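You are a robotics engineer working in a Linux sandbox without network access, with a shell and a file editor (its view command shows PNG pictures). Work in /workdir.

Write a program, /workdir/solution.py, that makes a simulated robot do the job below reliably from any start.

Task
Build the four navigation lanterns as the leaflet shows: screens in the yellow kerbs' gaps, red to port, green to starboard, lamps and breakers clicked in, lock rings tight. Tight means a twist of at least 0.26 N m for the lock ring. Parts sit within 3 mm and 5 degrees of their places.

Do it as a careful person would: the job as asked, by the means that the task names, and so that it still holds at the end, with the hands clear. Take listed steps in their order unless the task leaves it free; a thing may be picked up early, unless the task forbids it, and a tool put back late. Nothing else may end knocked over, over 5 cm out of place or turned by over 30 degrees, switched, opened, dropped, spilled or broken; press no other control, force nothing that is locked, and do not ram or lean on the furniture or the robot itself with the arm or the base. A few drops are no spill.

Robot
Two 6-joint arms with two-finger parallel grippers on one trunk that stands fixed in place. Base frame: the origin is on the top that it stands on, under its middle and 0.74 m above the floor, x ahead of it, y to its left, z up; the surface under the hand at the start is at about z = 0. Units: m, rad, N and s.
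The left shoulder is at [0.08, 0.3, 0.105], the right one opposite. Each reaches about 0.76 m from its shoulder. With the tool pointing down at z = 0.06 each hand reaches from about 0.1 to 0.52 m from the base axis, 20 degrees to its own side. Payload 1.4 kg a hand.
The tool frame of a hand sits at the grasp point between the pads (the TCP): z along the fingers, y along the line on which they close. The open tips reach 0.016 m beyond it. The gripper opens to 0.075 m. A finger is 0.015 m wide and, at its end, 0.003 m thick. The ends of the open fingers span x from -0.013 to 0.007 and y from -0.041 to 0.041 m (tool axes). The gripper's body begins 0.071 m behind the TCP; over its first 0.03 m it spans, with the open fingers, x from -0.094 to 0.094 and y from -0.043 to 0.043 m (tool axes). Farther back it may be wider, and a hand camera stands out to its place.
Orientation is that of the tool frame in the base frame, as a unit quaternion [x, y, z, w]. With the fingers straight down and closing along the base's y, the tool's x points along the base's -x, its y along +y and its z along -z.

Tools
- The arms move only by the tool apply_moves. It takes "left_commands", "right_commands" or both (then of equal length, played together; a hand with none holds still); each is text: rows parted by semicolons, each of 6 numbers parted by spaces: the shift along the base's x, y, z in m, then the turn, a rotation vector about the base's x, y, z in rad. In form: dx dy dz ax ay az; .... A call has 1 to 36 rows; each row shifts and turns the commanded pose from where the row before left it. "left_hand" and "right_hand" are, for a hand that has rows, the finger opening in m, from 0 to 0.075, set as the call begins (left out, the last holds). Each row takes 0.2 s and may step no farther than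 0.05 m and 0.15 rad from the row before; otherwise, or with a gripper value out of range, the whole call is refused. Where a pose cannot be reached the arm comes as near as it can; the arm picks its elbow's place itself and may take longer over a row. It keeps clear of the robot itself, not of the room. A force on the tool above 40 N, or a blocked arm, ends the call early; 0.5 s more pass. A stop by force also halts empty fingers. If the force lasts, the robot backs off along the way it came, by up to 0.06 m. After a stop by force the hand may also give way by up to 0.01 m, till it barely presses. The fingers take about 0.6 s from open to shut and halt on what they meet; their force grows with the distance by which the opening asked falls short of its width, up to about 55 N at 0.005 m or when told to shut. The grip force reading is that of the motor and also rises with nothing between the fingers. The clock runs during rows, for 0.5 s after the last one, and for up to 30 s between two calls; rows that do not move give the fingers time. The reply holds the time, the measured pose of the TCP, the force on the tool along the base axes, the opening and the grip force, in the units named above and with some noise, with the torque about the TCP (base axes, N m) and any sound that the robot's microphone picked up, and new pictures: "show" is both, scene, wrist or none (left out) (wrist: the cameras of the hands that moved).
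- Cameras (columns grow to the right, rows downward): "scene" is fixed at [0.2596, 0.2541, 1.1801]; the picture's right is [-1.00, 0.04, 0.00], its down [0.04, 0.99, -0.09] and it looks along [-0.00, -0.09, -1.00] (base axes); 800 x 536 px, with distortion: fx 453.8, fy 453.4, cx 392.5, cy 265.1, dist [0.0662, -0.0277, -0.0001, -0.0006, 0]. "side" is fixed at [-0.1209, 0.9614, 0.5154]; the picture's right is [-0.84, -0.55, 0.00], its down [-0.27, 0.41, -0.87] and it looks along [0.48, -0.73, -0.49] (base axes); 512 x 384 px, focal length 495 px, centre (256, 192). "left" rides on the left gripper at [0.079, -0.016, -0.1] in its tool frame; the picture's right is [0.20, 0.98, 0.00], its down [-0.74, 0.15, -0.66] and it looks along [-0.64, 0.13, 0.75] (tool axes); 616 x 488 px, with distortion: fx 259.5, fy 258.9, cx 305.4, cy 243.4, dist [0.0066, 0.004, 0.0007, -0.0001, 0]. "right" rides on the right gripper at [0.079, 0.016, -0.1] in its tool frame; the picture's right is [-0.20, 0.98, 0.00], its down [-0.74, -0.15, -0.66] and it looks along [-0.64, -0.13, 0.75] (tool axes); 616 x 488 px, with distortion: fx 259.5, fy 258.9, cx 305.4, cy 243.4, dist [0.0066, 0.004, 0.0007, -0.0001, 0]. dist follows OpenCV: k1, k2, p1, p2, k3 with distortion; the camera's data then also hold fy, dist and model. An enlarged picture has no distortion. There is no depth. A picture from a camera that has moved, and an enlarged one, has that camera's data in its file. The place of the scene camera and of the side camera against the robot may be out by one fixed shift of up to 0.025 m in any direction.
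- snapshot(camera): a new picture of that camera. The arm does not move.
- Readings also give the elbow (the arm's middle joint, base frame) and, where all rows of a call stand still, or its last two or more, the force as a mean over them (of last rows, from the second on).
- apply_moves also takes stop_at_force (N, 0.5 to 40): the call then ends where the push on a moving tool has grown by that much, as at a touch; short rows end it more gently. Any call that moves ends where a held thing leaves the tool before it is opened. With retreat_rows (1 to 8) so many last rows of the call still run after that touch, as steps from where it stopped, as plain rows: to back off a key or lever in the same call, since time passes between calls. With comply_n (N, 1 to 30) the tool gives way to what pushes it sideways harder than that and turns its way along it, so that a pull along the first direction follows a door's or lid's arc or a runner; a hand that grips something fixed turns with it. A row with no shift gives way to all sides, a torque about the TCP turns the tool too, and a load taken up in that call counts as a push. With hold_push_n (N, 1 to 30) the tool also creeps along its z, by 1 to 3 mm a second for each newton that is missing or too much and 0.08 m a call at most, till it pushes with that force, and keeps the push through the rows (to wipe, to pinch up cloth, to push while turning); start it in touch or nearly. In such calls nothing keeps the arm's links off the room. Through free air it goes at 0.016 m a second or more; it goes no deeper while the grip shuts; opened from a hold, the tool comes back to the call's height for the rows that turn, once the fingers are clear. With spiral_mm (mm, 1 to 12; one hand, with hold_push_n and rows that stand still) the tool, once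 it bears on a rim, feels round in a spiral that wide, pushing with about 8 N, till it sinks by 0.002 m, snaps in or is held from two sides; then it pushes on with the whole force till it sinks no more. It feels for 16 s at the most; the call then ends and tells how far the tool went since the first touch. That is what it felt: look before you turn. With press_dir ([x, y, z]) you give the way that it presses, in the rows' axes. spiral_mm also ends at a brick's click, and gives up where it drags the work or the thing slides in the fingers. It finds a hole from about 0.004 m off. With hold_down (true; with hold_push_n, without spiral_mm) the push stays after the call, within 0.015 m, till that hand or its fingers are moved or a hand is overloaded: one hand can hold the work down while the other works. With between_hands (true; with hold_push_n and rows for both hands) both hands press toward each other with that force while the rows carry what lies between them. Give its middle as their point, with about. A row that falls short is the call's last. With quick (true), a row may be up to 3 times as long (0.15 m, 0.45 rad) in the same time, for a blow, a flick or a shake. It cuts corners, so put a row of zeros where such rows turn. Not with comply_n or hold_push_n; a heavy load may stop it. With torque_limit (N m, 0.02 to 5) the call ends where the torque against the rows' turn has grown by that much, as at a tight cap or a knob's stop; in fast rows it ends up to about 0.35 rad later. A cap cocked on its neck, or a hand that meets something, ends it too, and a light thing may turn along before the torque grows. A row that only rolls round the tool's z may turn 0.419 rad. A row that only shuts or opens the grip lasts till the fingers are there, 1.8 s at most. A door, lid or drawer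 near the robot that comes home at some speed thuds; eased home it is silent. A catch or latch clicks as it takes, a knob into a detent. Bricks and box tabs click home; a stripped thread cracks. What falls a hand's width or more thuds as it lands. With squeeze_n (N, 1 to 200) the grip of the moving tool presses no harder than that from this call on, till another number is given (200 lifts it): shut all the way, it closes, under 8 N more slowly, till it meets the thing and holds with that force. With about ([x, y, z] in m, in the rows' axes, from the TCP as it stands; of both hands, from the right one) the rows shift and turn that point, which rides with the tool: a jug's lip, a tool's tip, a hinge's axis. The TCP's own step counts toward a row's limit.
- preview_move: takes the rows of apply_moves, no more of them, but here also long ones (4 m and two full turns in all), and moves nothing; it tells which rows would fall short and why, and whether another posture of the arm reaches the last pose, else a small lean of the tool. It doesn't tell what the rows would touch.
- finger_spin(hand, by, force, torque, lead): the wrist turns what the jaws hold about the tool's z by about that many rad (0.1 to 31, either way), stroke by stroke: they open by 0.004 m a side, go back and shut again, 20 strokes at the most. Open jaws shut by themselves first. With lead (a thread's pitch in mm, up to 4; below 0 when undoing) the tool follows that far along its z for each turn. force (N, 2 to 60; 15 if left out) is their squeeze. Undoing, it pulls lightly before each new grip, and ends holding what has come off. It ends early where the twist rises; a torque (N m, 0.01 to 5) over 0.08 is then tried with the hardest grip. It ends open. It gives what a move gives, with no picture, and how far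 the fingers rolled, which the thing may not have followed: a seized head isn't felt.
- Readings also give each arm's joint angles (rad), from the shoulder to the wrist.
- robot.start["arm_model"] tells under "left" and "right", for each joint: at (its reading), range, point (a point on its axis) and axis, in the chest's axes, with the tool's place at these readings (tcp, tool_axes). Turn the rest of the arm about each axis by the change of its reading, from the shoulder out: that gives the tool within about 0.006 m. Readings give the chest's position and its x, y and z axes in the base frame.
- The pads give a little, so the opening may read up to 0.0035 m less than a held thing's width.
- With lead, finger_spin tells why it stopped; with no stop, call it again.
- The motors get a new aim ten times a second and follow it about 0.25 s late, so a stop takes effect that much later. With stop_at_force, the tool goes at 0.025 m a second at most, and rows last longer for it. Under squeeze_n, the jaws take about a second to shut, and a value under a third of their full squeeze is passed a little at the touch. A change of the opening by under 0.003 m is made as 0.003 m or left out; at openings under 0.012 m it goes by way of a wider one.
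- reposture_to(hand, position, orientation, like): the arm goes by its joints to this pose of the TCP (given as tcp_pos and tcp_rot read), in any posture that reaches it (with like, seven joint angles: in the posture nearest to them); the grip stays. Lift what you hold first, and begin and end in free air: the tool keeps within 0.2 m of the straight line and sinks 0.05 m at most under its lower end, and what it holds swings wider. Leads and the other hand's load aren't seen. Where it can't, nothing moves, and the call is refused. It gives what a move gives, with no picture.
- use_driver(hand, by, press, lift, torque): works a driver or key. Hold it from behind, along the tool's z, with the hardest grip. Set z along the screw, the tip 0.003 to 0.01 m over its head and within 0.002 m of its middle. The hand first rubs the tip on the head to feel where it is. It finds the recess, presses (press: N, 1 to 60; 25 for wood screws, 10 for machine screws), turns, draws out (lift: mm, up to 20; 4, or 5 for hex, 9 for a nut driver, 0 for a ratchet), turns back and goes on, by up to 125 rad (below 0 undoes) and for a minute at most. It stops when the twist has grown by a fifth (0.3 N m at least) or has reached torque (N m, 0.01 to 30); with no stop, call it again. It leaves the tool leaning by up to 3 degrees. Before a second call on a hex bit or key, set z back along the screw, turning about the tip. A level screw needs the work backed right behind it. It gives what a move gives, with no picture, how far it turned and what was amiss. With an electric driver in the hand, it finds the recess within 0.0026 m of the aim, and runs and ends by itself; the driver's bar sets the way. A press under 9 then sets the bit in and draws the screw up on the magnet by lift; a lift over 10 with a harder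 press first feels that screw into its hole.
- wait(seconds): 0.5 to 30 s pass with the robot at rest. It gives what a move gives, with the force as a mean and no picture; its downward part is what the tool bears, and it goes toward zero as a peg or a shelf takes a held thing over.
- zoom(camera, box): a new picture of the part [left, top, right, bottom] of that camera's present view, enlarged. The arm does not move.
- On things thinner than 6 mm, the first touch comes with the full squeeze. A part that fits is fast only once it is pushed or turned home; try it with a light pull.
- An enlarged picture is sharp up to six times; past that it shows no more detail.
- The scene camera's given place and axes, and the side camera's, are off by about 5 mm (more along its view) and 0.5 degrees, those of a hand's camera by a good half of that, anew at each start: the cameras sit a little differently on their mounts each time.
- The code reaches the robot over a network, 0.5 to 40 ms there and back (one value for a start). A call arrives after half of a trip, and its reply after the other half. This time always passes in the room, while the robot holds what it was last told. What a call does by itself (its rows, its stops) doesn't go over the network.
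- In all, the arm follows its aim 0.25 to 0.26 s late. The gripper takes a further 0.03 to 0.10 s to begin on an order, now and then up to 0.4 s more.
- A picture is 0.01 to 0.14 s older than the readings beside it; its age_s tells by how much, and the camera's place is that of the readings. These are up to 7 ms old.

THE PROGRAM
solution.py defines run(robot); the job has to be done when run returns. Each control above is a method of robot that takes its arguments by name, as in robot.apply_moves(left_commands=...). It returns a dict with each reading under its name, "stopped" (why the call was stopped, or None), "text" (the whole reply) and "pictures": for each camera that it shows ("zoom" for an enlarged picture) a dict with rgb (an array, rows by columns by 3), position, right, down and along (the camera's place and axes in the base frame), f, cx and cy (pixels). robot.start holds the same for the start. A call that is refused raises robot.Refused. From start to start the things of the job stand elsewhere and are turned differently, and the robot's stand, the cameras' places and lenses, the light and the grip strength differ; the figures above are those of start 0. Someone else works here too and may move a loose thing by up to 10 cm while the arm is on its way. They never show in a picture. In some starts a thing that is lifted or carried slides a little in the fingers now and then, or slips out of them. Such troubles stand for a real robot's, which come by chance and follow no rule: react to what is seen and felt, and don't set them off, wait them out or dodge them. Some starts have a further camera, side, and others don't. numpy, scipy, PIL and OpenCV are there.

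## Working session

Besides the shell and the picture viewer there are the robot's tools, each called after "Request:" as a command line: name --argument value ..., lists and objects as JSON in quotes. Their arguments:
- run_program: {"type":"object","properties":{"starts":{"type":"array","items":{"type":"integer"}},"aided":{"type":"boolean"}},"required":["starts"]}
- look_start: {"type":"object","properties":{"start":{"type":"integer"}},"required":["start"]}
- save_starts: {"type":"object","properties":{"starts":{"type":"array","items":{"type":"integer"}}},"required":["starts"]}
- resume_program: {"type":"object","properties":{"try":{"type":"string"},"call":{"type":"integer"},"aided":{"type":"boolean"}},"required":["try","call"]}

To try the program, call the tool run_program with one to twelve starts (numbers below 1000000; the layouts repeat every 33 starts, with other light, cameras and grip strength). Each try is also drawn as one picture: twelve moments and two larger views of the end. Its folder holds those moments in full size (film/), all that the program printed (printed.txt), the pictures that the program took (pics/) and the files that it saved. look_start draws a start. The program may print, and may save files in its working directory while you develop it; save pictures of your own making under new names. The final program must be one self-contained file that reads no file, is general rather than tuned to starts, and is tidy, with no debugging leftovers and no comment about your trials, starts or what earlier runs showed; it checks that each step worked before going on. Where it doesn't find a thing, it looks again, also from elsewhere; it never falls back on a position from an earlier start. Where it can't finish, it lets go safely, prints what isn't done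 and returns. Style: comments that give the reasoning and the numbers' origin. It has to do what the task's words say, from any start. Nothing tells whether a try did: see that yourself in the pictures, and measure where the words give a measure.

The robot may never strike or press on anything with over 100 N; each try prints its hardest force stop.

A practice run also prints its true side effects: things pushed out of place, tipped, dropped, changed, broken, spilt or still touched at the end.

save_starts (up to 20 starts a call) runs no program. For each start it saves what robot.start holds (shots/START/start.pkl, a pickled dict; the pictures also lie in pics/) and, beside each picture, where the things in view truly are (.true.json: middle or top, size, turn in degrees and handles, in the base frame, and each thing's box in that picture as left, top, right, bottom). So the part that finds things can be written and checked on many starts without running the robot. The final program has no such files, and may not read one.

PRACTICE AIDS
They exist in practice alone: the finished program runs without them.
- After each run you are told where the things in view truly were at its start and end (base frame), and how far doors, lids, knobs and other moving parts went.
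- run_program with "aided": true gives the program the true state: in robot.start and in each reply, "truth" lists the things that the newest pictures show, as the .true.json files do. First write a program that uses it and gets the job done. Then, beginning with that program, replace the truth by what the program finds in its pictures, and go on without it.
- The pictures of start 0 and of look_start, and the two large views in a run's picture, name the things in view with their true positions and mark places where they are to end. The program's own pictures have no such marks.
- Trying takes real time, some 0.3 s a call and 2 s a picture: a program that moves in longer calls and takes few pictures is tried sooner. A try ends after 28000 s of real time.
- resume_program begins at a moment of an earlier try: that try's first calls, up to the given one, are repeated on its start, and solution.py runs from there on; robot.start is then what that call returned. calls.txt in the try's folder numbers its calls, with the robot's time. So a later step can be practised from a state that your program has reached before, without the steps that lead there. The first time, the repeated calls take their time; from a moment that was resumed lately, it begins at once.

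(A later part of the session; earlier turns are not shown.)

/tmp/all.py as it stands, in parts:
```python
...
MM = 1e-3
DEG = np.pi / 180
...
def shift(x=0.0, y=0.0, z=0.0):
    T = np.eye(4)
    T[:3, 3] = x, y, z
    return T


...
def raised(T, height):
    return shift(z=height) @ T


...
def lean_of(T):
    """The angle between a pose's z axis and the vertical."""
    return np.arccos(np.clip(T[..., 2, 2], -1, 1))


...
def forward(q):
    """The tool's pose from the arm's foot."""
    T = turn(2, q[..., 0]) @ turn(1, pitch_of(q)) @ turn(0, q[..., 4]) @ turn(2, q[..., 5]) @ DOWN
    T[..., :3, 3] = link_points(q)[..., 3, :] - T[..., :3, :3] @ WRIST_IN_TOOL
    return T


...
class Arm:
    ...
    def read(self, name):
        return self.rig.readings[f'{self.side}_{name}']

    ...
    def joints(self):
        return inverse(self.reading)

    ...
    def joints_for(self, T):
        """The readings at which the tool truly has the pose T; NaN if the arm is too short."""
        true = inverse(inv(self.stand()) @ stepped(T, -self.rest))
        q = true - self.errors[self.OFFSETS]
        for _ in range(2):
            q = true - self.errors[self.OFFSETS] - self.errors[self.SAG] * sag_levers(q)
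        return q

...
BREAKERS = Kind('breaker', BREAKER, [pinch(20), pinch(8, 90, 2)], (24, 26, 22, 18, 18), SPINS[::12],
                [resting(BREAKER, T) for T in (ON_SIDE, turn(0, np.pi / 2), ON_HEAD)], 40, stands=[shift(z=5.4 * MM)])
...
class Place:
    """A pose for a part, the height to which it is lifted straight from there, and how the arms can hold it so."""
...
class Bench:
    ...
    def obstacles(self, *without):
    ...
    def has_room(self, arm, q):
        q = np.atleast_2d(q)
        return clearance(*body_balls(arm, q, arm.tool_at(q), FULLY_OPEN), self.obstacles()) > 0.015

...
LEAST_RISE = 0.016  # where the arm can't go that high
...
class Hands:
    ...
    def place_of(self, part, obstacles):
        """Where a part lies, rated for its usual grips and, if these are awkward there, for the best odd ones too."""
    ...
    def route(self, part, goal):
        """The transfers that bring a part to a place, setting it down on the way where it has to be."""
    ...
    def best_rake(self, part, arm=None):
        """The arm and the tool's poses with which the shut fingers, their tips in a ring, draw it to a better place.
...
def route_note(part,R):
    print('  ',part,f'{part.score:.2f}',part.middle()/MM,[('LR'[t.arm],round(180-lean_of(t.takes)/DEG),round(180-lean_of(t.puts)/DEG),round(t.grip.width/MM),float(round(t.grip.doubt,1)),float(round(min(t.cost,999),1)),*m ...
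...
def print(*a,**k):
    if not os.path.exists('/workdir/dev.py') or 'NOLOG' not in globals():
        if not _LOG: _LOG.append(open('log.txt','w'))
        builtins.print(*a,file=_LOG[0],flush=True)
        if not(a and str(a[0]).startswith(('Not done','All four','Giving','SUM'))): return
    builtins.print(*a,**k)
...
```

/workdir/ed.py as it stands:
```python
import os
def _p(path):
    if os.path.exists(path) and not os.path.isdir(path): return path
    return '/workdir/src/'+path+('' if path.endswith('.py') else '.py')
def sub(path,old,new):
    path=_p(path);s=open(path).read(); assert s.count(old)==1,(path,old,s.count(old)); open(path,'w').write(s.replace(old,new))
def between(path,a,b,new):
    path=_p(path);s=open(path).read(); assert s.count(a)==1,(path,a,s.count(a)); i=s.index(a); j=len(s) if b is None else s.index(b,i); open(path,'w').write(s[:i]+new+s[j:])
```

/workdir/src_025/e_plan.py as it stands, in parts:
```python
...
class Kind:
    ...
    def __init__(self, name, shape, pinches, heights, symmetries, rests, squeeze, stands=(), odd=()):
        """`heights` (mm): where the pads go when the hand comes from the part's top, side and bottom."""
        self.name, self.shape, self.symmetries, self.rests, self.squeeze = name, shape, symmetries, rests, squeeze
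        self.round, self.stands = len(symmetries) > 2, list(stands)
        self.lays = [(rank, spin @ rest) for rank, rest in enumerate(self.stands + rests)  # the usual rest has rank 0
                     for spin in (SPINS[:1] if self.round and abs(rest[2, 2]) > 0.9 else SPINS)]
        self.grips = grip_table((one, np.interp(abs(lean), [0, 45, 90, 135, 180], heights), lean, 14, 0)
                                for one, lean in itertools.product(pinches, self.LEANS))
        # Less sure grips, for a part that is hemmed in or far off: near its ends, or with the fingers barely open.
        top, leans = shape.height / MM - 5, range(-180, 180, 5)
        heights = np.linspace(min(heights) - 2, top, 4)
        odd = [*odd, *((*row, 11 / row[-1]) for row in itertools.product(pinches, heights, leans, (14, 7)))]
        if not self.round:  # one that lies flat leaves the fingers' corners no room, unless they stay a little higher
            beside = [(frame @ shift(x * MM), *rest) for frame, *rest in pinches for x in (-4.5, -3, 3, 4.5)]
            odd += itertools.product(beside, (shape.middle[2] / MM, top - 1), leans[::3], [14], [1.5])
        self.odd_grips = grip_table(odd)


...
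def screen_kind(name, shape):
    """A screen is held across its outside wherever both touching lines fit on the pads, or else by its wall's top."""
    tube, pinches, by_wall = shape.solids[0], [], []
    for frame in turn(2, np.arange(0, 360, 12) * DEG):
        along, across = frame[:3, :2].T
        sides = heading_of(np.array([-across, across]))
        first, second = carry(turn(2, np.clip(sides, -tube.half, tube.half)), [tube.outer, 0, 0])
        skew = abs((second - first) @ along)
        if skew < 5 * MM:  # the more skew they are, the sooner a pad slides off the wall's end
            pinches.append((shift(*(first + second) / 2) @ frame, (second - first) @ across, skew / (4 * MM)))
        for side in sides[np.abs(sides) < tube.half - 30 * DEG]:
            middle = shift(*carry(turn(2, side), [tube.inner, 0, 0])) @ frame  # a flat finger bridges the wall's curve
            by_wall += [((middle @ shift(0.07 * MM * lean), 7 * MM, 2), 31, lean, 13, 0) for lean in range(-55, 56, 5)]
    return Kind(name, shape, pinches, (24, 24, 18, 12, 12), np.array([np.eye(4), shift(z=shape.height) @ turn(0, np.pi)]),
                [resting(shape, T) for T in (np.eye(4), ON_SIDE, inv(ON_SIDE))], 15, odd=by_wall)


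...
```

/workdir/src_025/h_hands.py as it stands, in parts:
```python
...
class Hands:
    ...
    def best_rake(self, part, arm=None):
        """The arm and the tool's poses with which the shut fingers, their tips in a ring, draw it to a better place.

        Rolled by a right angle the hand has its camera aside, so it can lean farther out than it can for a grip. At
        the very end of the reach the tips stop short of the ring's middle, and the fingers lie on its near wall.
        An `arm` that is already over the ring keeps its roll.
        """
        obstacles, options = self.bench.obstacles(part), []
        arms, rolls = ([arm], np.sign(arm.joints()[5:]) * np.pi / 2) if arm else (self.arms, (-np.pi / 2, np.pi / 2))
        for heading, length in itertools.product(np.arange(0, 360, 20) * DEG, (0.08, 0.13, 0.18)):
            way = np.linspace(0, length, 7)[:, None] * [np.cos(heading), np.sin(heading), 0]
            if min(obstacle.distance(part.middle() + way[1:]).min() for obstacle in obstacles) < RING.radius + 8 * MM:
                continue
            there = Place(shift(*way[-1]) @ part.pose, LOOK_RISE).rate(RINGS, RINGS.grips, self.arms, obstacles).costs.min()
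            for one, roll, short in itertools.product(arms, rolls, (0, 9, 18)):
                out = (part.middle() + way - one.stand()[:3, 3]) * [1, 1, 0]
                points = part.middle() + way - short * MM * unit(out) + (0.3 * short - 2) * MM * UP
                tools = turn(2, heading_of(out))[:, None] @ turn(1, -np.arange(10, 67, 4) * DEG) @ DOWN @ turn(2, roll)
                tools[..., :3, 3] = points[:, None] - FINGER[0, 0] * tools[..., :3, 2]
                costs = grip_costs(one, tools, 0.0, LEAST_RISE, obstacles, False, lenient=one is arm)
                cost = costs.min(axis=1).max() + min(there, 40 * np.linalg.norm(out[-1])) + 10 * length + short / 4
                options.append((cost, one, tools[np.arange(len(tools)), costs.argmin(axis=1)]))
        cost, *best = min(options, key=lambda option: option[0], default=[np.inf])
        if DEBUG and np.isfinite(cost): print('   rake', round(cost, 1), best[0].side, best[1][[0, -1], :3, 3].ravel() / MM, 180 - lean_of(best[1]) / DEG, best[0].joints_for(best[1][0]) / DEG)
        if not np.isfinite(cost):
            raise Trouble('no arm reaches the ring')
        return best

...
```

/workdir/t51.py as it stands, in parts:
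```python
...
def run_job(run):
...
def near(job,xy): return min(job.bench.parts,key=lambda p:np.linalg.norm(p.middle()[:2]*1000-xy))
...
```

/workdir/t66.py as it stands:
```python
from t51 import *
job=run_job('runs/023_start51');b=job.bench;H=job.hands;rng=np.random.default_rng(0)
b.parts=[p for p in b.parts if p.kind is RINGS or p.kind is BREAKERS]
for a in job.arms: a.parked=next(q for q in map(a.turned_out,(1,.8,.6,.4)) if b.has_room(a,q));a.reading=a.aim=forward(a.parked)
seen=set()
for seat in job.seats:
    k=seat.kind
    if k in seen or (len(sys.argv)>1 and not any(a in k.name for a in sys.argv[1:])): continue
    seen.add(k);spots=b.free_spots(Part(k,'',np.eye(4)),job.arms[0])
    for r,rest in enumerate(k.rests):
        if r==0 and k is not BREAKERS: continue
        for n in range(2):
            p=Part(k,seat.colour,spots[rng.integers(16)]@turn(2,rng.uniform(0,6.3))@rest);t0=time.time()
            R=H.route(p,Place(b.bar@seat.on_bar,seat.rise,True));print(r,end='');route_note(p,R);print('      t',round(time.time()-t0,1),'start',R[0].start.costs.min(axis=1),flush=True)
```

```bash
cd /workdir && cat > e201.py <<'EOF'
from ed import *
sub('e_plan', """            by_wall += [((middle @ shift(0.07 * MM * lean), 7 * MM, 2), 31, lean, 13, 0) for lean in range(-55, 56, 5)]
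""", """            # The more a finger leans, the wider its wedge is at the rim. These keep that to 19 mm, midway in the hollow.
            by_wall += [((middle @ shift(np.interp(lean, [-20, 0, 55], [-3.7, -3.2, 3.4]) * MM), 7 * MM, 2),
                         np.interp(lean, [-20, -5, 45, 55], [34.5, 31, 31, 33]), lean, 13, 0) for lean in range(-20, 56, 5)]
""")
sub('h_hands', "([arm], np.sign(arm.joints()[5:]) * np.pi / 2)", "([arm], -np.sign(arm.joints()[5:]) * np.pi / 2)")
EOF
PYTHONPATH=. python e201.py && cat > t69.py <<'EOF'
from t51 import *
def prep(run):
    job=run_job(run);b=job.bench
    for a in job.arms: a.parked=next(q for q in map(a.turned_out,(1,.8,.6,.4)) if b.has_room(a,q));a.reading=a.aim=forward(a.parked)
    return job
if __name__=='__main__':
    job=prep('runs/025_start113');H=job.hands;p=near(job,(718,421))
    job.bench.parts=[q for q in job.bench.parts if q is p or q.kind is BREAKERS]
    arm,st=H.best_rake(p);arm.reading=arm.aim=forward(arm.joints_for(raised(st[0],LEAST_RISE)));H.best_rake(p,arm)
    job=prep('runs/025_start89');H=job.hands;p=near(job,(164,358));b=job.bench
    route_note(p,H.route(p,Place(b.bar@job.steps[1][3].on_bar,.04,True)))
    P=H.place_of(p,b.obstacles(p));k=np.argsort(P.costs[0])[:12]
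    for i in k:
        T=P.tools[0,i];print(round(P.costs[0,i],1),round(180-lean_of(T)/DEG),P.grips.width[i]/MM,T[:3,3]/MM,job.arms[0].joints_for(T)/DEG)
EOF
python t69.py
```

```text
   rake 5.9 left [695.6 413.3  16.2 601.3 331.4  19.9] [46.0 42.0 38.0 34.0 30.0 26.0 22.0] [  6.3  62.9  51.0  23.5   2.1 -85.3]
   rake 5.9 left [695.6 413.3  16.2 601.3 331.4  19.9] [46.0 42.0 38.0 34.0 30.0 26.0 22.0] [  6.3  62.9  51.0  23.5   2.1 -85.3]
   black wide screen 0.93 [164.8 358.6  18.0] [('L', 15, 15, 7, 2.0, 18.8, 355, 110)]
2.6 20 7.0 [174.1 357.0  45.1] [ 50.1  -5.2 135.2  69.0  -5.2  16.4]
2.6 20 7.0 [174.4 359.8  45.1] [ 56.2  -6.7 136.4  68.5  -7.0  22.1]
2.7 15 7.0 [173.8 356.3  44.4] [ 48.7 -10.6 137.4  67.3  -4.0  18.1]
2.8 15 7.0 [174.2 358.9  44.4] [ 54.3 -12.0 138.4  67.0  -5.4  24.4]
3.0 20 7.0 [174.0 362.5  45.1] [ 62.2  -8.8 138.0  68.0  -8.8  27.8]
3.2 10 7.0 [173.5 355.5  43.6] [ 47.0 -16.0 139.6  65.7  -2.5  20.1]
3.9 15 7.0 [174.1 361.7  44.4] [ 59.9 -13.9 139.7  66.7  -6.9  30.7]
3.9 10 7.0 [174.1 358.1  43.6] [ 52.1 -17.2 140.4  65.6  -3.6  26.9]
4.2 20 7.0 [169.2 370.0  45.1] [  9.0 -10.8 139.9  67.7  12.5 -36.0]
4.4 5 7.0 [173.2 354.6  42.8] [ 45.0 -21.5 141.8  64.3  -0.8  22.3]
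5.8 15 7.0 [168.4 370.3  44.4] [ 11.7 -15.8 141.3  66.6  10.2 -39.5]
5.8 20 7.0 [173.3 354.4  45.1] [ 44.0  -4.3 134.5  69.4  -3.3  10.7]
```

```bash
cd /workdir && grep -E "slipped out|leaves|left the|thud" runs/0{15,16,17,18,19,20,21,22,23,25}_*/log.txt | cut -c1-210 | head -40; ls -d runs/* | sed 's/_start.*//' | uniq -c | tr '\n' ' '
```

```text
runs/023_start51/log.txt:   !! c383 stopped in row 8 (left hand): the held thing left the tool; the commanded pose is now the measured one
runs/023_start51/log.txt:masthead narrow screen: the left arm stopped: stopped in row 8 (left hand): the held thing left the tool; the commanded pose is now the measured one
      1 runs/003       1 runs/004       1 runs/005       1 runs/006       1 runs/007       1 runs/008       1 runs/009       1 runs/010       1 runs/011      12 runs/012      12 runs/013       1 runs/014       1 runs/015      12 runs/016       1 runs/017       2 runs/018      12 runs/019       1 runs/020      12 runs/021       4 runs/022      12 runs/023       4 runs/024      12 runs/025 
```

```bash
cd /workdir && grep -h "!!" runs/0*/log.txt | sed -E 's/c[0-9]+//; s/[0-9]+/N/g' | cut -c1-110 | sort | uniq -c | sort -rn | head -20; echo; grep -E "held thing left|slipped" runs/0*/log.txt | cut -c1-200; echo; sed -n 140,215p runs/023_start51/log.txt | cut -c1-200
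```

```text
    436    !!  heard: snap
      6    !!  right hand out of reach, approached as far as the arm can: row N (row N: joint N at its end (N is at th
      6    !!  left hand out of reach, approached as far as the arm can: row N (row N: the arm would meet the robot's 
      3    !!  left hand out of reach, approached as far as the arm can: row N (row N: the arm would meet the other ar
      3    !!  left hand out of reach, approached as far as the arm can: row N (row N: joint N at its end (N is at the
      2    !!  stopped in row N (left hand): the arm was blocked (forearm on the robot's body); the commanded pose is 
      2    !!  stopped in row N (left hand): the arm was blocked (arm near the robot's body); the commanded pose is no
      2    !!  right hand out of reach, approached as far as the arm can: row N (row N: the arm would meet the robot's
      2    !!  left hand out of reach, approached as far as the arm can: row N (row N: the arm is stretched; short by 
      1    !!  stopped in row N (right hand): the arm was blocked (hand on something outside); the commanded pose is n
      1    !!  stopped in row N (left hand): the held thing left the tool; the commanded pose is now the measured one
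      1    !!  stopped in row N (left hand): the force on the tool passed its limit at N N (the readings are from afte

runs/023_start51/log.txt:   !! c383 stopped in row 8 (left hand): the held thing left the tool; the commanded pose is now the measured one
runs/023_start51/log.txt:masthead narrow screen: the left arm stopped: stopped in row 8 (left hand): the held thing left the tool; the commanded pose is now the measured one

   locate #64 c322 0.96 198 [ 0.9  1.1 -0.9  0.1 -0.5 -7.9] 
   at grip [ 0.9  0.4  0.3 -0.0 -0.0 -0.1]
   gripped 32.9 of 33.7 14.6
   hold #65 c329 0.91 161 [ 1.1 -0.1 -0.1  0.2  0.1 -0.5] 
   sight #66 c331 0.84 229 [ 0.3 -1.0  0.2 -0.1 -0.0 -0.1] 
   over [ 0.1 -0.3 -0.4 -0.2  0.3 -0.2]
   down 0.4 [-0.8 -0.2  0.8 -0.0 -0.0 -0.0]
   down -3.0 [-0.6 -0.5 -0.4  0.0 -0.2 -0.1]
   sight #67 c340 0.85 232 [ 0.5 -0.2 -0.2  0.1 -0.1  0.0] 
   hold #68 c341 0.93 150 [ 0.0  0.0 -0.0 -0.0 -0.0  0.1] 
   in seat [-1.0 -0.6  0.1 -0.0 -0.0 -0.1]
   seated #69 c345 0.95 183 [-1.4 -0.1 -0.2 -0.1 -0.2  0.1] [0.95, 0.63]
== masthead narrow screen t=635 cpu=62
   blue narrow screen 0.78 [464.5 338.9  18.0] [('L', 6, 6, 31, 0.0, 8.0, 325, 95)]
   locate #70 c349 0.99 138 [ 1.6  1.1  1.1 -0.0 -0.5 -8.3] 
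   at grip [-0.0 -0.2  0.4 -0.0 -0.3 -0.2]
   gripped 30.1 of 31.1 13.4
   hold #71 c357 0.93 82 [ 1.9 -0.0 -0.2  0.1  0.1  0.4] 
   sight #72 c359 0.92 445 [ 0.3 -0.9 -0.2 -0.2  0.1 -0.2] 
   over [-0.1  0.1  0.4 -0.1  0.1 -0.1]
   down 0.4 [-1.6 -0.7  1.4  0.1 -0.1  0.1]
   down -3.0 [-1.2 -1.0 -0.3  0.1  0.0  0.1]
   sight #73 c366 0.95 414 [ 0.3  0.5 -0.3  0.0  0.0  0.1] 
   hold #74 c367 0.92 82 [ 0.0 -0.0 -0.1  0.0 -0.1  0.1] 
   in seat [-1.4 -1.4  0.4  0.0 -0.1  0.0]
   seated #75 c371 0.68 137 [-1.8 -1.6  3.8 -2.0  4.8 -0.9] [0.62, 0.68]
   sight #76 c372 0.91 464 [-0.3 -0.3  0.2 -0.0 -0.0 -0.1] 
   seated #77 c373 0.66 113 [ 0.4 -1.7 -0.3 -2.6  5.4  4.4] [0.66, 0.69]
   sight #78 c374 0.91 465 [-0.0  0.0  0.0 -0.0 -0.0 -0.0] 
   at grip [ 0.7 -0.8  0.3 -0.1 -0.1  0.1]
   gripped 30.1 of 30.1 14.1
   hold #79 c380 0.94 81 [ 1.4  0.0 -0.5 -0.0 -0.5 -0.2] 
   sight #80 c382 0.91 441 [ 0.1 -0.0  0.1 -0.0  0.1 -0.0] 
   !! c383 stopped in row 8 (left hand): the held thing left the tool; the commanded pose is now the measured one
masthead narrow screen: the left arm stopped: stopped in row 8 (left hand): the held thing left the tool; the commanded pose is now the measured one
   survey #81 c396 scene 20 20 []
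== stern medium screen t=698 cpu=71
   grey medium screen 0.87 [549.0 360.8  18.0] [('L', 25, 25, 34, 0.0, 8.2, 445, 214), ('L', 14, 14, 34, 0.0, 8.2, 325, 5)]
   locate #82 c402 0.99 187 [ 2.6 -0.8  1.8 -0.0 -0.0 -6.6] 
   at grip [ 0.9 -0.7  4.5  0.0 -0.3 -0.3]
   gripped 32.5 of 33.7 14.0
   hold #83 c409 0.97 137 [ 1.4 -0.1 -0.1 -0.0 -0.5  0.2] 
   set down [-0.2 -0.7  2.1 -0.3 -0.3 -0.3]
   grey medium screen 1.00 [445.2 220.9  18.0] [('L', 14, 14, 34, 0.0, 8.2, 325, 5)]
   locate #84 c419 0.86 247 [ 0.8 -1.0  0.6 -0.1 -0.5 -2.8] 
   at grip [-0.3 -1.2  0.9  0.0 -0.2 -0.4]
   gripped 32.9 of 33.7 13.2
   hold #85 c426 0.92 204 [-1.3  0.0  0.3  0.3  0.2  0.5] 
   sight #86 c428 0.94 369 [-0.4 -0.7 -0.2 -0.1  0.1 -0.1] 
   over [ 0.5  0.3 -0.1 -0.0  0.1  0.1]
   down 0.4 [ 0.9 -1.0  5.0 -0.4 -0.5 -0.2]
   feel 0 [ 0.4  0.8 -4.5  0.3  0.4 -0.0]
   down -3.0 [0.7 0.2 0.4 0.1 0.2 0.1]
   sight #87 c439 0.93 406 [ 1.7  1.0 -0.2 -0.0 -0.1  0.3] 
   hold #88 c440 0.83 184 [-0.1  0.0  0.2 -0.0 -0.4  0.1] 
   in seat [-0.4 -0.2  0.3  0.1 -0.2 -0.2]
   seated #89 c444 0.89 227 [-1.0  0.3  0.1 -0.0 -0.7 -0.3] [0.89, 0.66]
== starboard wide screen t=795 cpu=80
   black wide screen 0.88 [169.3 -48.2  18.0] [('R', 0, 0, 34, 0.0, 7.4, 325, -84)]
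   locate #90 c449 0.96 190 [-0.0  0.5 -1.2 -0.1 -0.3  7.6] 
   at grip [ 0.8  0.3  0.1  0.1  0.1 -0.2]
   gripped 32.9 of 33.7 14.4
   hold #91 c458 0.88 161 [ 1.5 -0.1 -0.3  0.2  0.2  0.2] 
   sight #92 c460 0.9 215 [ 0.6 -0.6 -0.6 -0.1 -0.0 -0.1] 
   over [ 0.3 -0.2 -0.3 -0.2  0.1 -0.1]
   down 0.4 [ 0.2  0.3  1.7 -0.0  0.2 -0.1]
   down -3.0 [ 0.2  0.2  0.0 -0.0  0.2 -0.1]
   sight #93 c469 0.9 209 [-0.3  0.8 -0.1 -0.0  0.1  0.2] 
   hold #94 c470 0.83 145 [-0.1 -0.0  0.1 -0.0  0.1 -0.0] 
   in seat [ 0.7 -0.7  0.4 -0.1  0.0 -0.2]
   seated #95 c474 0.87 176 [ 0.4 -1.2  0.1  0.2 -0.4 -0.1] [0.87, 0.86]
== masthead narrow screen t=843 cpu=81
masthead narrow screen: no arm can bring the part there
== masthead narrow screen t=843 cpu=92
masthead narrow screen: no arm can bring the part there
== masthead narrow screen t=843 cpu=102
```

```bash
cd /workdir && sed -n 38,78p runs/025_start113/log.txt | cut -c1-170; echo ....; sed -n 92,135p runs/025_start92/log.txt | cut -c1-170
```

```text
   hold #30 c80 0.9 87 [ 0.2  0.2 -1.0  0.1  0.6 -0.1] 
   set down [ 0.2 -0.8 -0.3 -0.3 -0.2 -0.1]
   white lamp 1.00 [266.7 246.7  21.0] [('L', 14, 14, 18, 0.0, 8.0, 496, 242)]
   lag left [-2.8  0.4 -2.5  0.2  0.8 -0.5]
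   locate #31 c90 0.89 148 [ 0.8 -1.6 -0.6  0.0 -0.3  0.1] 
   at grip [-0.3 -0.3  0.3  0.0 -0.0 -0.2]
   gripped 16.7 of 18.0 28.5
   lag left [-1.3 -1.5  0.3 -0.5  0.1 -0.7]
   hold #32 c97 0.9 96 [-0.3  0.3  0.6  0.3 -1.1 -0.2] 
   sight #33 c99 0.86 270 [ 0.6 -1.9 -0.2  0.0  0.1 -0.1] 
   over [ 0.0  0.3 -0.6  0.1  0.1  0.0]
   down 8.2 [ 0.6 -0.0 12.0 -0.1 -0.3 -0.2]
   feel 0 [ 0.6  0.3 -4.9  0.2  0.3 -0.2]
   down -3.0 [ 0.3 -0.4  3.2  0.1 -0.4 -0.3]
   feel 0 [ 0.4  0.1 -3.5  0.3  0.4 -0.1]
   sight #34 c107 0.85 264 [ 0.0  0.7 -0.1 -0.1  0.1  0.0] 
   hold #35 c108 0.92 73 [ 0.0  0.0  0.0 -0.1  0.4  0.0] 
   in seat [ 0.6 -0.2 -0.3  0.4  0.7  0.0]
   seated #36 c112 0.88 126 [-0.1 -0.3  0.8  0.8 -0.7 -0.0] [0.88, 0.83, 0.85]
   press 12 [ 3.2  0.9 -1.7 -0.1 -0.7 -0.1] [-3.6, 0.2, 9.8]
   press 16 [ 2.9 -1.3 -2.2 -0.0 -0.5 -0.3] [2.9, 0.5, 15.3]
   press 20 [ 2.7  0.3 -2.9  0.1 -0.4 -0.2] [0.9, -0.4, 18.9]
   press 24 [ 1.9  0.1 -3.9  0.2 -0.3 -0.2] [0.1, -0.9, 22.6]
   press 28 [ 0.9  0.4 -5.3  0.2  0.2 -0.2] [-0.4, -1.0, 26.4]
   press 32 [ 0.7  0.6 -9.8  0.3  0.9 -0.3] [-3.6, 0.4, 26.7]
   seated #37 c128 0.86 125 [-1.3 -0.2  2.7  0.0  0.4 -0.0] [0.86, 0.86, 0.85]
port lamp: the part does not click in
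== masthead lamp t=248 cpu=47
   white lamp 0.84 [291.2 342.9   8.8] [('L', 0, 0, 18, 0.0, 7.1, 316, 288), ('L', 45, 45, 18, 0.0, 9.4, 298, 278), ('L', 6, 6, 18, 0.0, 7.4, 432, 179)]
   locate #38 c132 0.84 144 [-0.8 -1.3 -2.4  0.3 -0.0 -4.6] 
   at grip [-0.1 -0.5  0.4 -0.1 -0.0 -0.1]
   gripped 17.0 of 18.0 29.0
   hold #39 c139 0.8 107 [-1.3  0.3 -1.0  0.1  1.0  0.1] 
   set down [ 0.5 -0.2 -1.2  0.3 -0.1  0.1]
   white lamp 1.00 [298.6 278.4   8.8] [('L', 45, 45, 18, 0.0, 9.5, 298, 278), ('L', 6, 6, 18, 0.0, 7.4, 432, 179)]
   locate #40 c149 0.9 139 [ 1.7 -2.4  0.2 -0.2  0.3  0.4] 
   at grip [ 0.6 -0.9  1.2  0.1 -0.1 -0.0]
   gripped 16.7 of 18.0 28.5
   lag left [-1.0 -0.5 -0.0  0.8  0.3 -0.2]
   hold #41 c156 0.94 92 [ 0.3  0.4 -0.1 -1.5 -0.2 -1.9] 
   set down [ 0.3 -1.0  0.0 -0.3 -0.2 -0.0]
....
   locate #47 c221 0.89 139 [ 2.0 -2.6 -0.3  0.4 -0.0 -0.4] 
   at grip [-1.3 -0.4  0.4 -0.2 -0.1 -0.1]
   gripped 16.8 of 18.0 27.3
   hold #48 c228 0.89 93 [ 0.2  0.6  0.1 -1.9  0.3 -2.3] 
   set down [-0.5 -0.4  0.2 -0.1  0.4 -0.3]
   white lamp 1.00 [331.4 113.4  21.0] [('R', 8, 8, 18, 0.0, 9.0, 318, -296)]
   locate #49 c240 0.94 136 [ 4.6  0.1  1.0 -0.3 -0.3  0.2] 
   at grip [-0.1 -0.7 -4.6 -0.3  0.1 -0.3]
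   gripped 16.8 of 18.0 27.1
   hold #50 c247 0.95 97 [-0.9  0.1 -0.4  0.6  0.0  0.0] 
   sight #51 c249 0.9 521 [-0.6 -0.4 -0.0  0.0  0.3 -0.1] 
   over [-0.4 -0.0 -0.8 -0.0  0.3  0.1]
   down 8.2 [ 0.6  0.3 11.2 -0.0 -0.4 -0.0]
   feel 0 [ 0.2  0.3 -3.0 -0.2  0.2  0.1]
   down -3.0 [-0.2  0.0 -0.4 -0.0 -0.2 -0.0]
   sight #52 c258 0.89 464 [ 0.1  0.8 -0.3  0.0 -0.0  0.1] 
   hold #53 c259 0.91 77 [ 0.1 -0.0 -0.0  0.2  0.1  0.0] 
   in seat [ 0.2 -0.6  0.1 -0.2 -0.1  0.0]
   seated #54 c263 0.94 117 [-0.5 -1.0  0.3 -0.6 -1.2 -0.0] [0.92, 0.88, 0.94]
   press 12 [-1.1  1.2 -1.0  0.2  0.3 -0.1] [-2.5, 0.0, 8.1]
   press 16 [-2.5  1.7 -1.7  0.3  0.9  0.0] [-0.7, -0.5, 11.6]
   press 20 [-2.8  0.7 -2.1  0.2  1.3 -0.2] [1.5, -0.4, 14.1]
   press 24 [-2.9  0.9 -2.5  0.3  1.4 -0.2] [4.3, 0.8, 19.6]
   press 28 [-3.1  1.2 -3.0  0.3  1.4 -0.2] [2.6, 0.3, 21.6]
   press 32 [-4.3  0.4 -4.3  0.3  2.0 -0.3] [3.3, 0.8, 23.4]
   press 36 [-4.6  0.5 -4.8  0.3  2.0 -0.3] [4.5, 0.0, 27.8]
   press 40 [-4.7  0.7 -5.2  0.3  2.3 -0.3] [7.0, 0.8, 30.5]
   seated #55 c280 0.9 118 [ 0.5 -1.0 -0.3 -0.9 -3.1  0.0] [0.9, 0.87, 0.87]
stern lamp: the part does not click in
== starboard lamp t=555 cpu=80
   white lamp 0.85 [204.3 -78.2   8.8] [('R', 15, 15, 18, 0.0, 9.7, 170, -57), ('R', 45, 45, 18, 0.0, 12.2, 244, -592), ('R', 0, 0, 18, 0.0, 7.3, 318, -386)]
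   lag right [-1.9  2.0  2.4  1.0  0.0 -0.2]
   locate #56 c284 0.9 143 [ 0.2  0.9 -2.3 -0.2 -0.2 -3.9] 
   at grip [-0.0  0.3  0.9 -0.0  0.1 -0.3]
   gripped 16.8 of 18.0 27.4
   hold #57 c292 0.92 103 [ 0.9 -0.1 -0.1 -0.0  0.7  0.2] 
   set down [-0.6 -0.1 -2.3  0.2 -0.4 -0.2]
   white lamp 1.00 [152.3 -67.5   8.8] [('R', 45, 45, 18, 0.0, 12.2, 244, -592), ('R', 0, 0, 18, 0.0, 7.3, 318, -386)]
   locate #58 c304 0.95 139 [-1.8  2.7 -0.3 -0.2  0.3 -0.3] 
   at grip [ 0.3  0.3 -0.5  0.1  0.0 -0.0]
   gripped 16.8 of 18.0 27.9
   hold #59 c311 0.92 94 [ 0.0 -0.2  0.6  2.0 -0.1  2.4] 
   set down [-0.9  0.1 -0.4  0.0  0.2 -0.2]
   white lamp 1.00 [ 244.9 -592.1   21.0] [('R', 0, 0, 18, 0.0, 7.3, 318, -386)]
```

```bash
cd /workdir && grep -n -A14 "== port lamp" runs/025_start113/log.txt | tail -16 | cut -c1-170; echo ....; grep -A14 "== stern lamp" runs/025_start92/log.txt | tail -16| cut -c1-170; cat > t70.py <<'EOF'
import glob,re,collections
# force at which the snap came, by kind
res=collections.defaultdict(list)
for d in sorted(glob.glob('runs/02[135]_*')):
    L=open(d+'/log.txt').read().split('\n');seat=''
    for i,l in enumerate(L):
        if l.startswith('=='): seat=l.split()[2]
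        if 'heard: snap' in l and L[i+1].startswith('   press'):
            res[seat].append(int(L[i+1].split()[1]))
        elif 'heard: snap' in l: res[seat].append(-1)
        if 'does not click' in l: res[seat].append(99)
for k,v in res.items(): print(k,sorted(collections.Counter(v).items()))
EOF
python t70.py
```

```text
184-port lamp: the part does not click in
185:== port lamp t=701 cpu=105
186-   sight #75 c380 0.84 476 [ 0.7  0.6  0.3 -0.0 -0.1  0.2] 
187-   press 12 [ 1.0 -1.1 -0.8 -0.4 -0.2  0.1] [-2.1, 1.1, 9.5]
188-   press 16 [ 1.7 -0.9 -2.0 -2.1  0.1  0.3] [-1.7, 2.4, 14.0]
189-   !! c389 heard: snap
190-   press 20 [ 0.8 -0.4 -2.6 -2.9  0.2  0.6] [-1.5, 3.1, 16.6]
191-== port wide screen t=723 cpu=105
192-   black wide screen 0.91 [394.4 366.5  18.0] [('L', 35, 35, 34, 0.0, 14.0, 496, 242)]
193-   locate #76 c395 0.97 151 [-0.1 -0.7 -0.8 -0.2 -0.3  0.2] 
194-   at grip [ 0.1  0.2  1.4  0.2 -0.2 -0.1]
195-   gripped 33.2 of 33.7 10.8
196-   hold #77 c402 0.95 125 [-0.7  0.2  0.1  0.0 -0.1  0.2] 
197-   sight #78 c404 0.79 168 [-0.0 -1.2 -0.6  0.2 -0.0 -0.1] 
198-   over [ 0.2 -0.2  0.8  0.0 -0.1  0.2]
199-   down 0.4 [ 2.2 -0.5  6.0  0.1 -0.6 -0.3]
....
--
== stern lamp t=689 cpu=84
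   sight #66 c357 0.91 388 [-0.1  1.2 -0.1  0.1  0.1  0.2] 
   press 12 [-0.7  0.5 -1.7  0.1 -0.1 -0.2] [-0.2, -0.5, 10.0]
   press 16 [-1.1  0.5 -2.1  0.3  0.1 -0.4] [0.4, 0.3, 13.4]
   !! c364 heard: snap
   press 20 [-0.6 -0.5 -3.2  0.3  0.0 -0.5] [5.1, -0.2, 17.8]
== port wide screen t=704 cpu=85
   black wide screen 0.88 [ 181.7 -240.7   18.0] [('R', 0, 0, 34, 0.0, 7.2, 317, -116)]
   locate #67 c370 0.93 200 [ 0.6  0.5 -1.0 -0.1 -0.4  6.4] 
   at grip [-0.4 -0.2 -0.8 -0.1  0.0 -0.1]
   gripped 32.8 of 33.7 12.8
   lag right [-0.9  1.4  0.4  0.2 -0.3  0.7]
   hold #68 c377 0.93 164 [ 0.8 -0.1  0.1  0.2 -0.0 -0.1] 
   sight #69 c379 0.87 219 [ 0.3 -0.6 -0.1 -0.0 -0.1 -0.2] 
   over [-0.0  0.1  0.8 -0.1  0.0  0.0]
lamp [(12, 3), (16, 65), (20, 73), (99, 9)]
breaker [(12, 1), (16, 66), (20, 75)]
```

```bash
cd /workdir && grep -l "Giving" runs/0*/log.txt | wc -l; grep -h "Giving" runs/0*/log.txt | cut -c1-200; cat > e202.py <<'EOF'
from ed import *
sub('e_plan', "for x in (-4.5, -3, 3, 4.5)]", "for x in (-6, -4.5, -3, 3, 4.5, 6)]")
EOF
PYTHONPATH=. python e202.py; timeout 550 python t66.py narrow breaker 2>&1 | cut -c1-220
```

```text
0
1   blue narrow screen 1.00 [100.2 625.9   6.0] [('L', 45, 45, 31, 0.8, 11.1, 150, 511), ('L', 6, 6, 31, 0.0, 8.5, 325, 95)]
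      t 3.8 start [0.3 inf]
1   blue narrow screen 1.00 [ 160.3 -529.1    6.0] [('R', 45, 45, 31, 0.8, 15.0, 150, -88), ('L', 6, 6, 31, 0.0, 7.5, 325, 95)]
      t 3.9 start [inf 0.4]
2   blue narrow screen 1.00 [145.2 -79.1   6.0] [('L', 45, 45, 31, 1.5, 17.6, 171, 505), ('L', 6, 6, 31, 0.0, 8.3, 325, 95)]
      t 3.4 start [2.0 2.0]
2   blue narrow screen 1.00 [145.2  70.9   6.0] [('L', 45, 45, 31, 1.5, 17.0, 171, 505), ('L', 6, 6, 31, 0.0, 8.3, 325, 95)]
      t 3.5 start [2.0 2.1]
0   purple breaker 1.00 [ 265.3 -484.1    4.0] [('L', 90, 0, 20, 0.0, 999.0, 269, 185)]
      t 6.2 start [inf 1.8]
0   purple breaker 1.00 [ 325.3 -229.1    4.0] [('R', 45, 45, 20, 1.5, 46.2, 269, 185)]
      t 6.0 start [inf 1.8]
1   purple breaker 1.00 [ 265.3 -484.1   10.0] [('R', 0, 0, 8, 2.0, 11.7, 339, -237), ('L', 45, 45, 8, 2.0, 41.0, 269, 185)]
      t 6.4 start [inf 2.4]
1   purple breaker 1.00 [ 385.3 -259.1   10.0] [('R', 0, 0, 8, 2.0, 10.9, 339, -237), ('L', 45, 45, 8, 2.0, 41.0, 269, 185)]
      t 6.8 start [inf 2.5]
2   purple breaker 1.00 [145.2 565.9  16.9] [('L', 180, 0, 20, 0.0, 999.0, 269, 185)]
      t 6.3 start [0.3 inf]
2   purple breaker 1.00 [ 100.3 -529.1   16.9] [('L', 180, 0, 20, 0.0, 999.0, 269, 185)]
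      t 6.3 start [inf 0.2]
```

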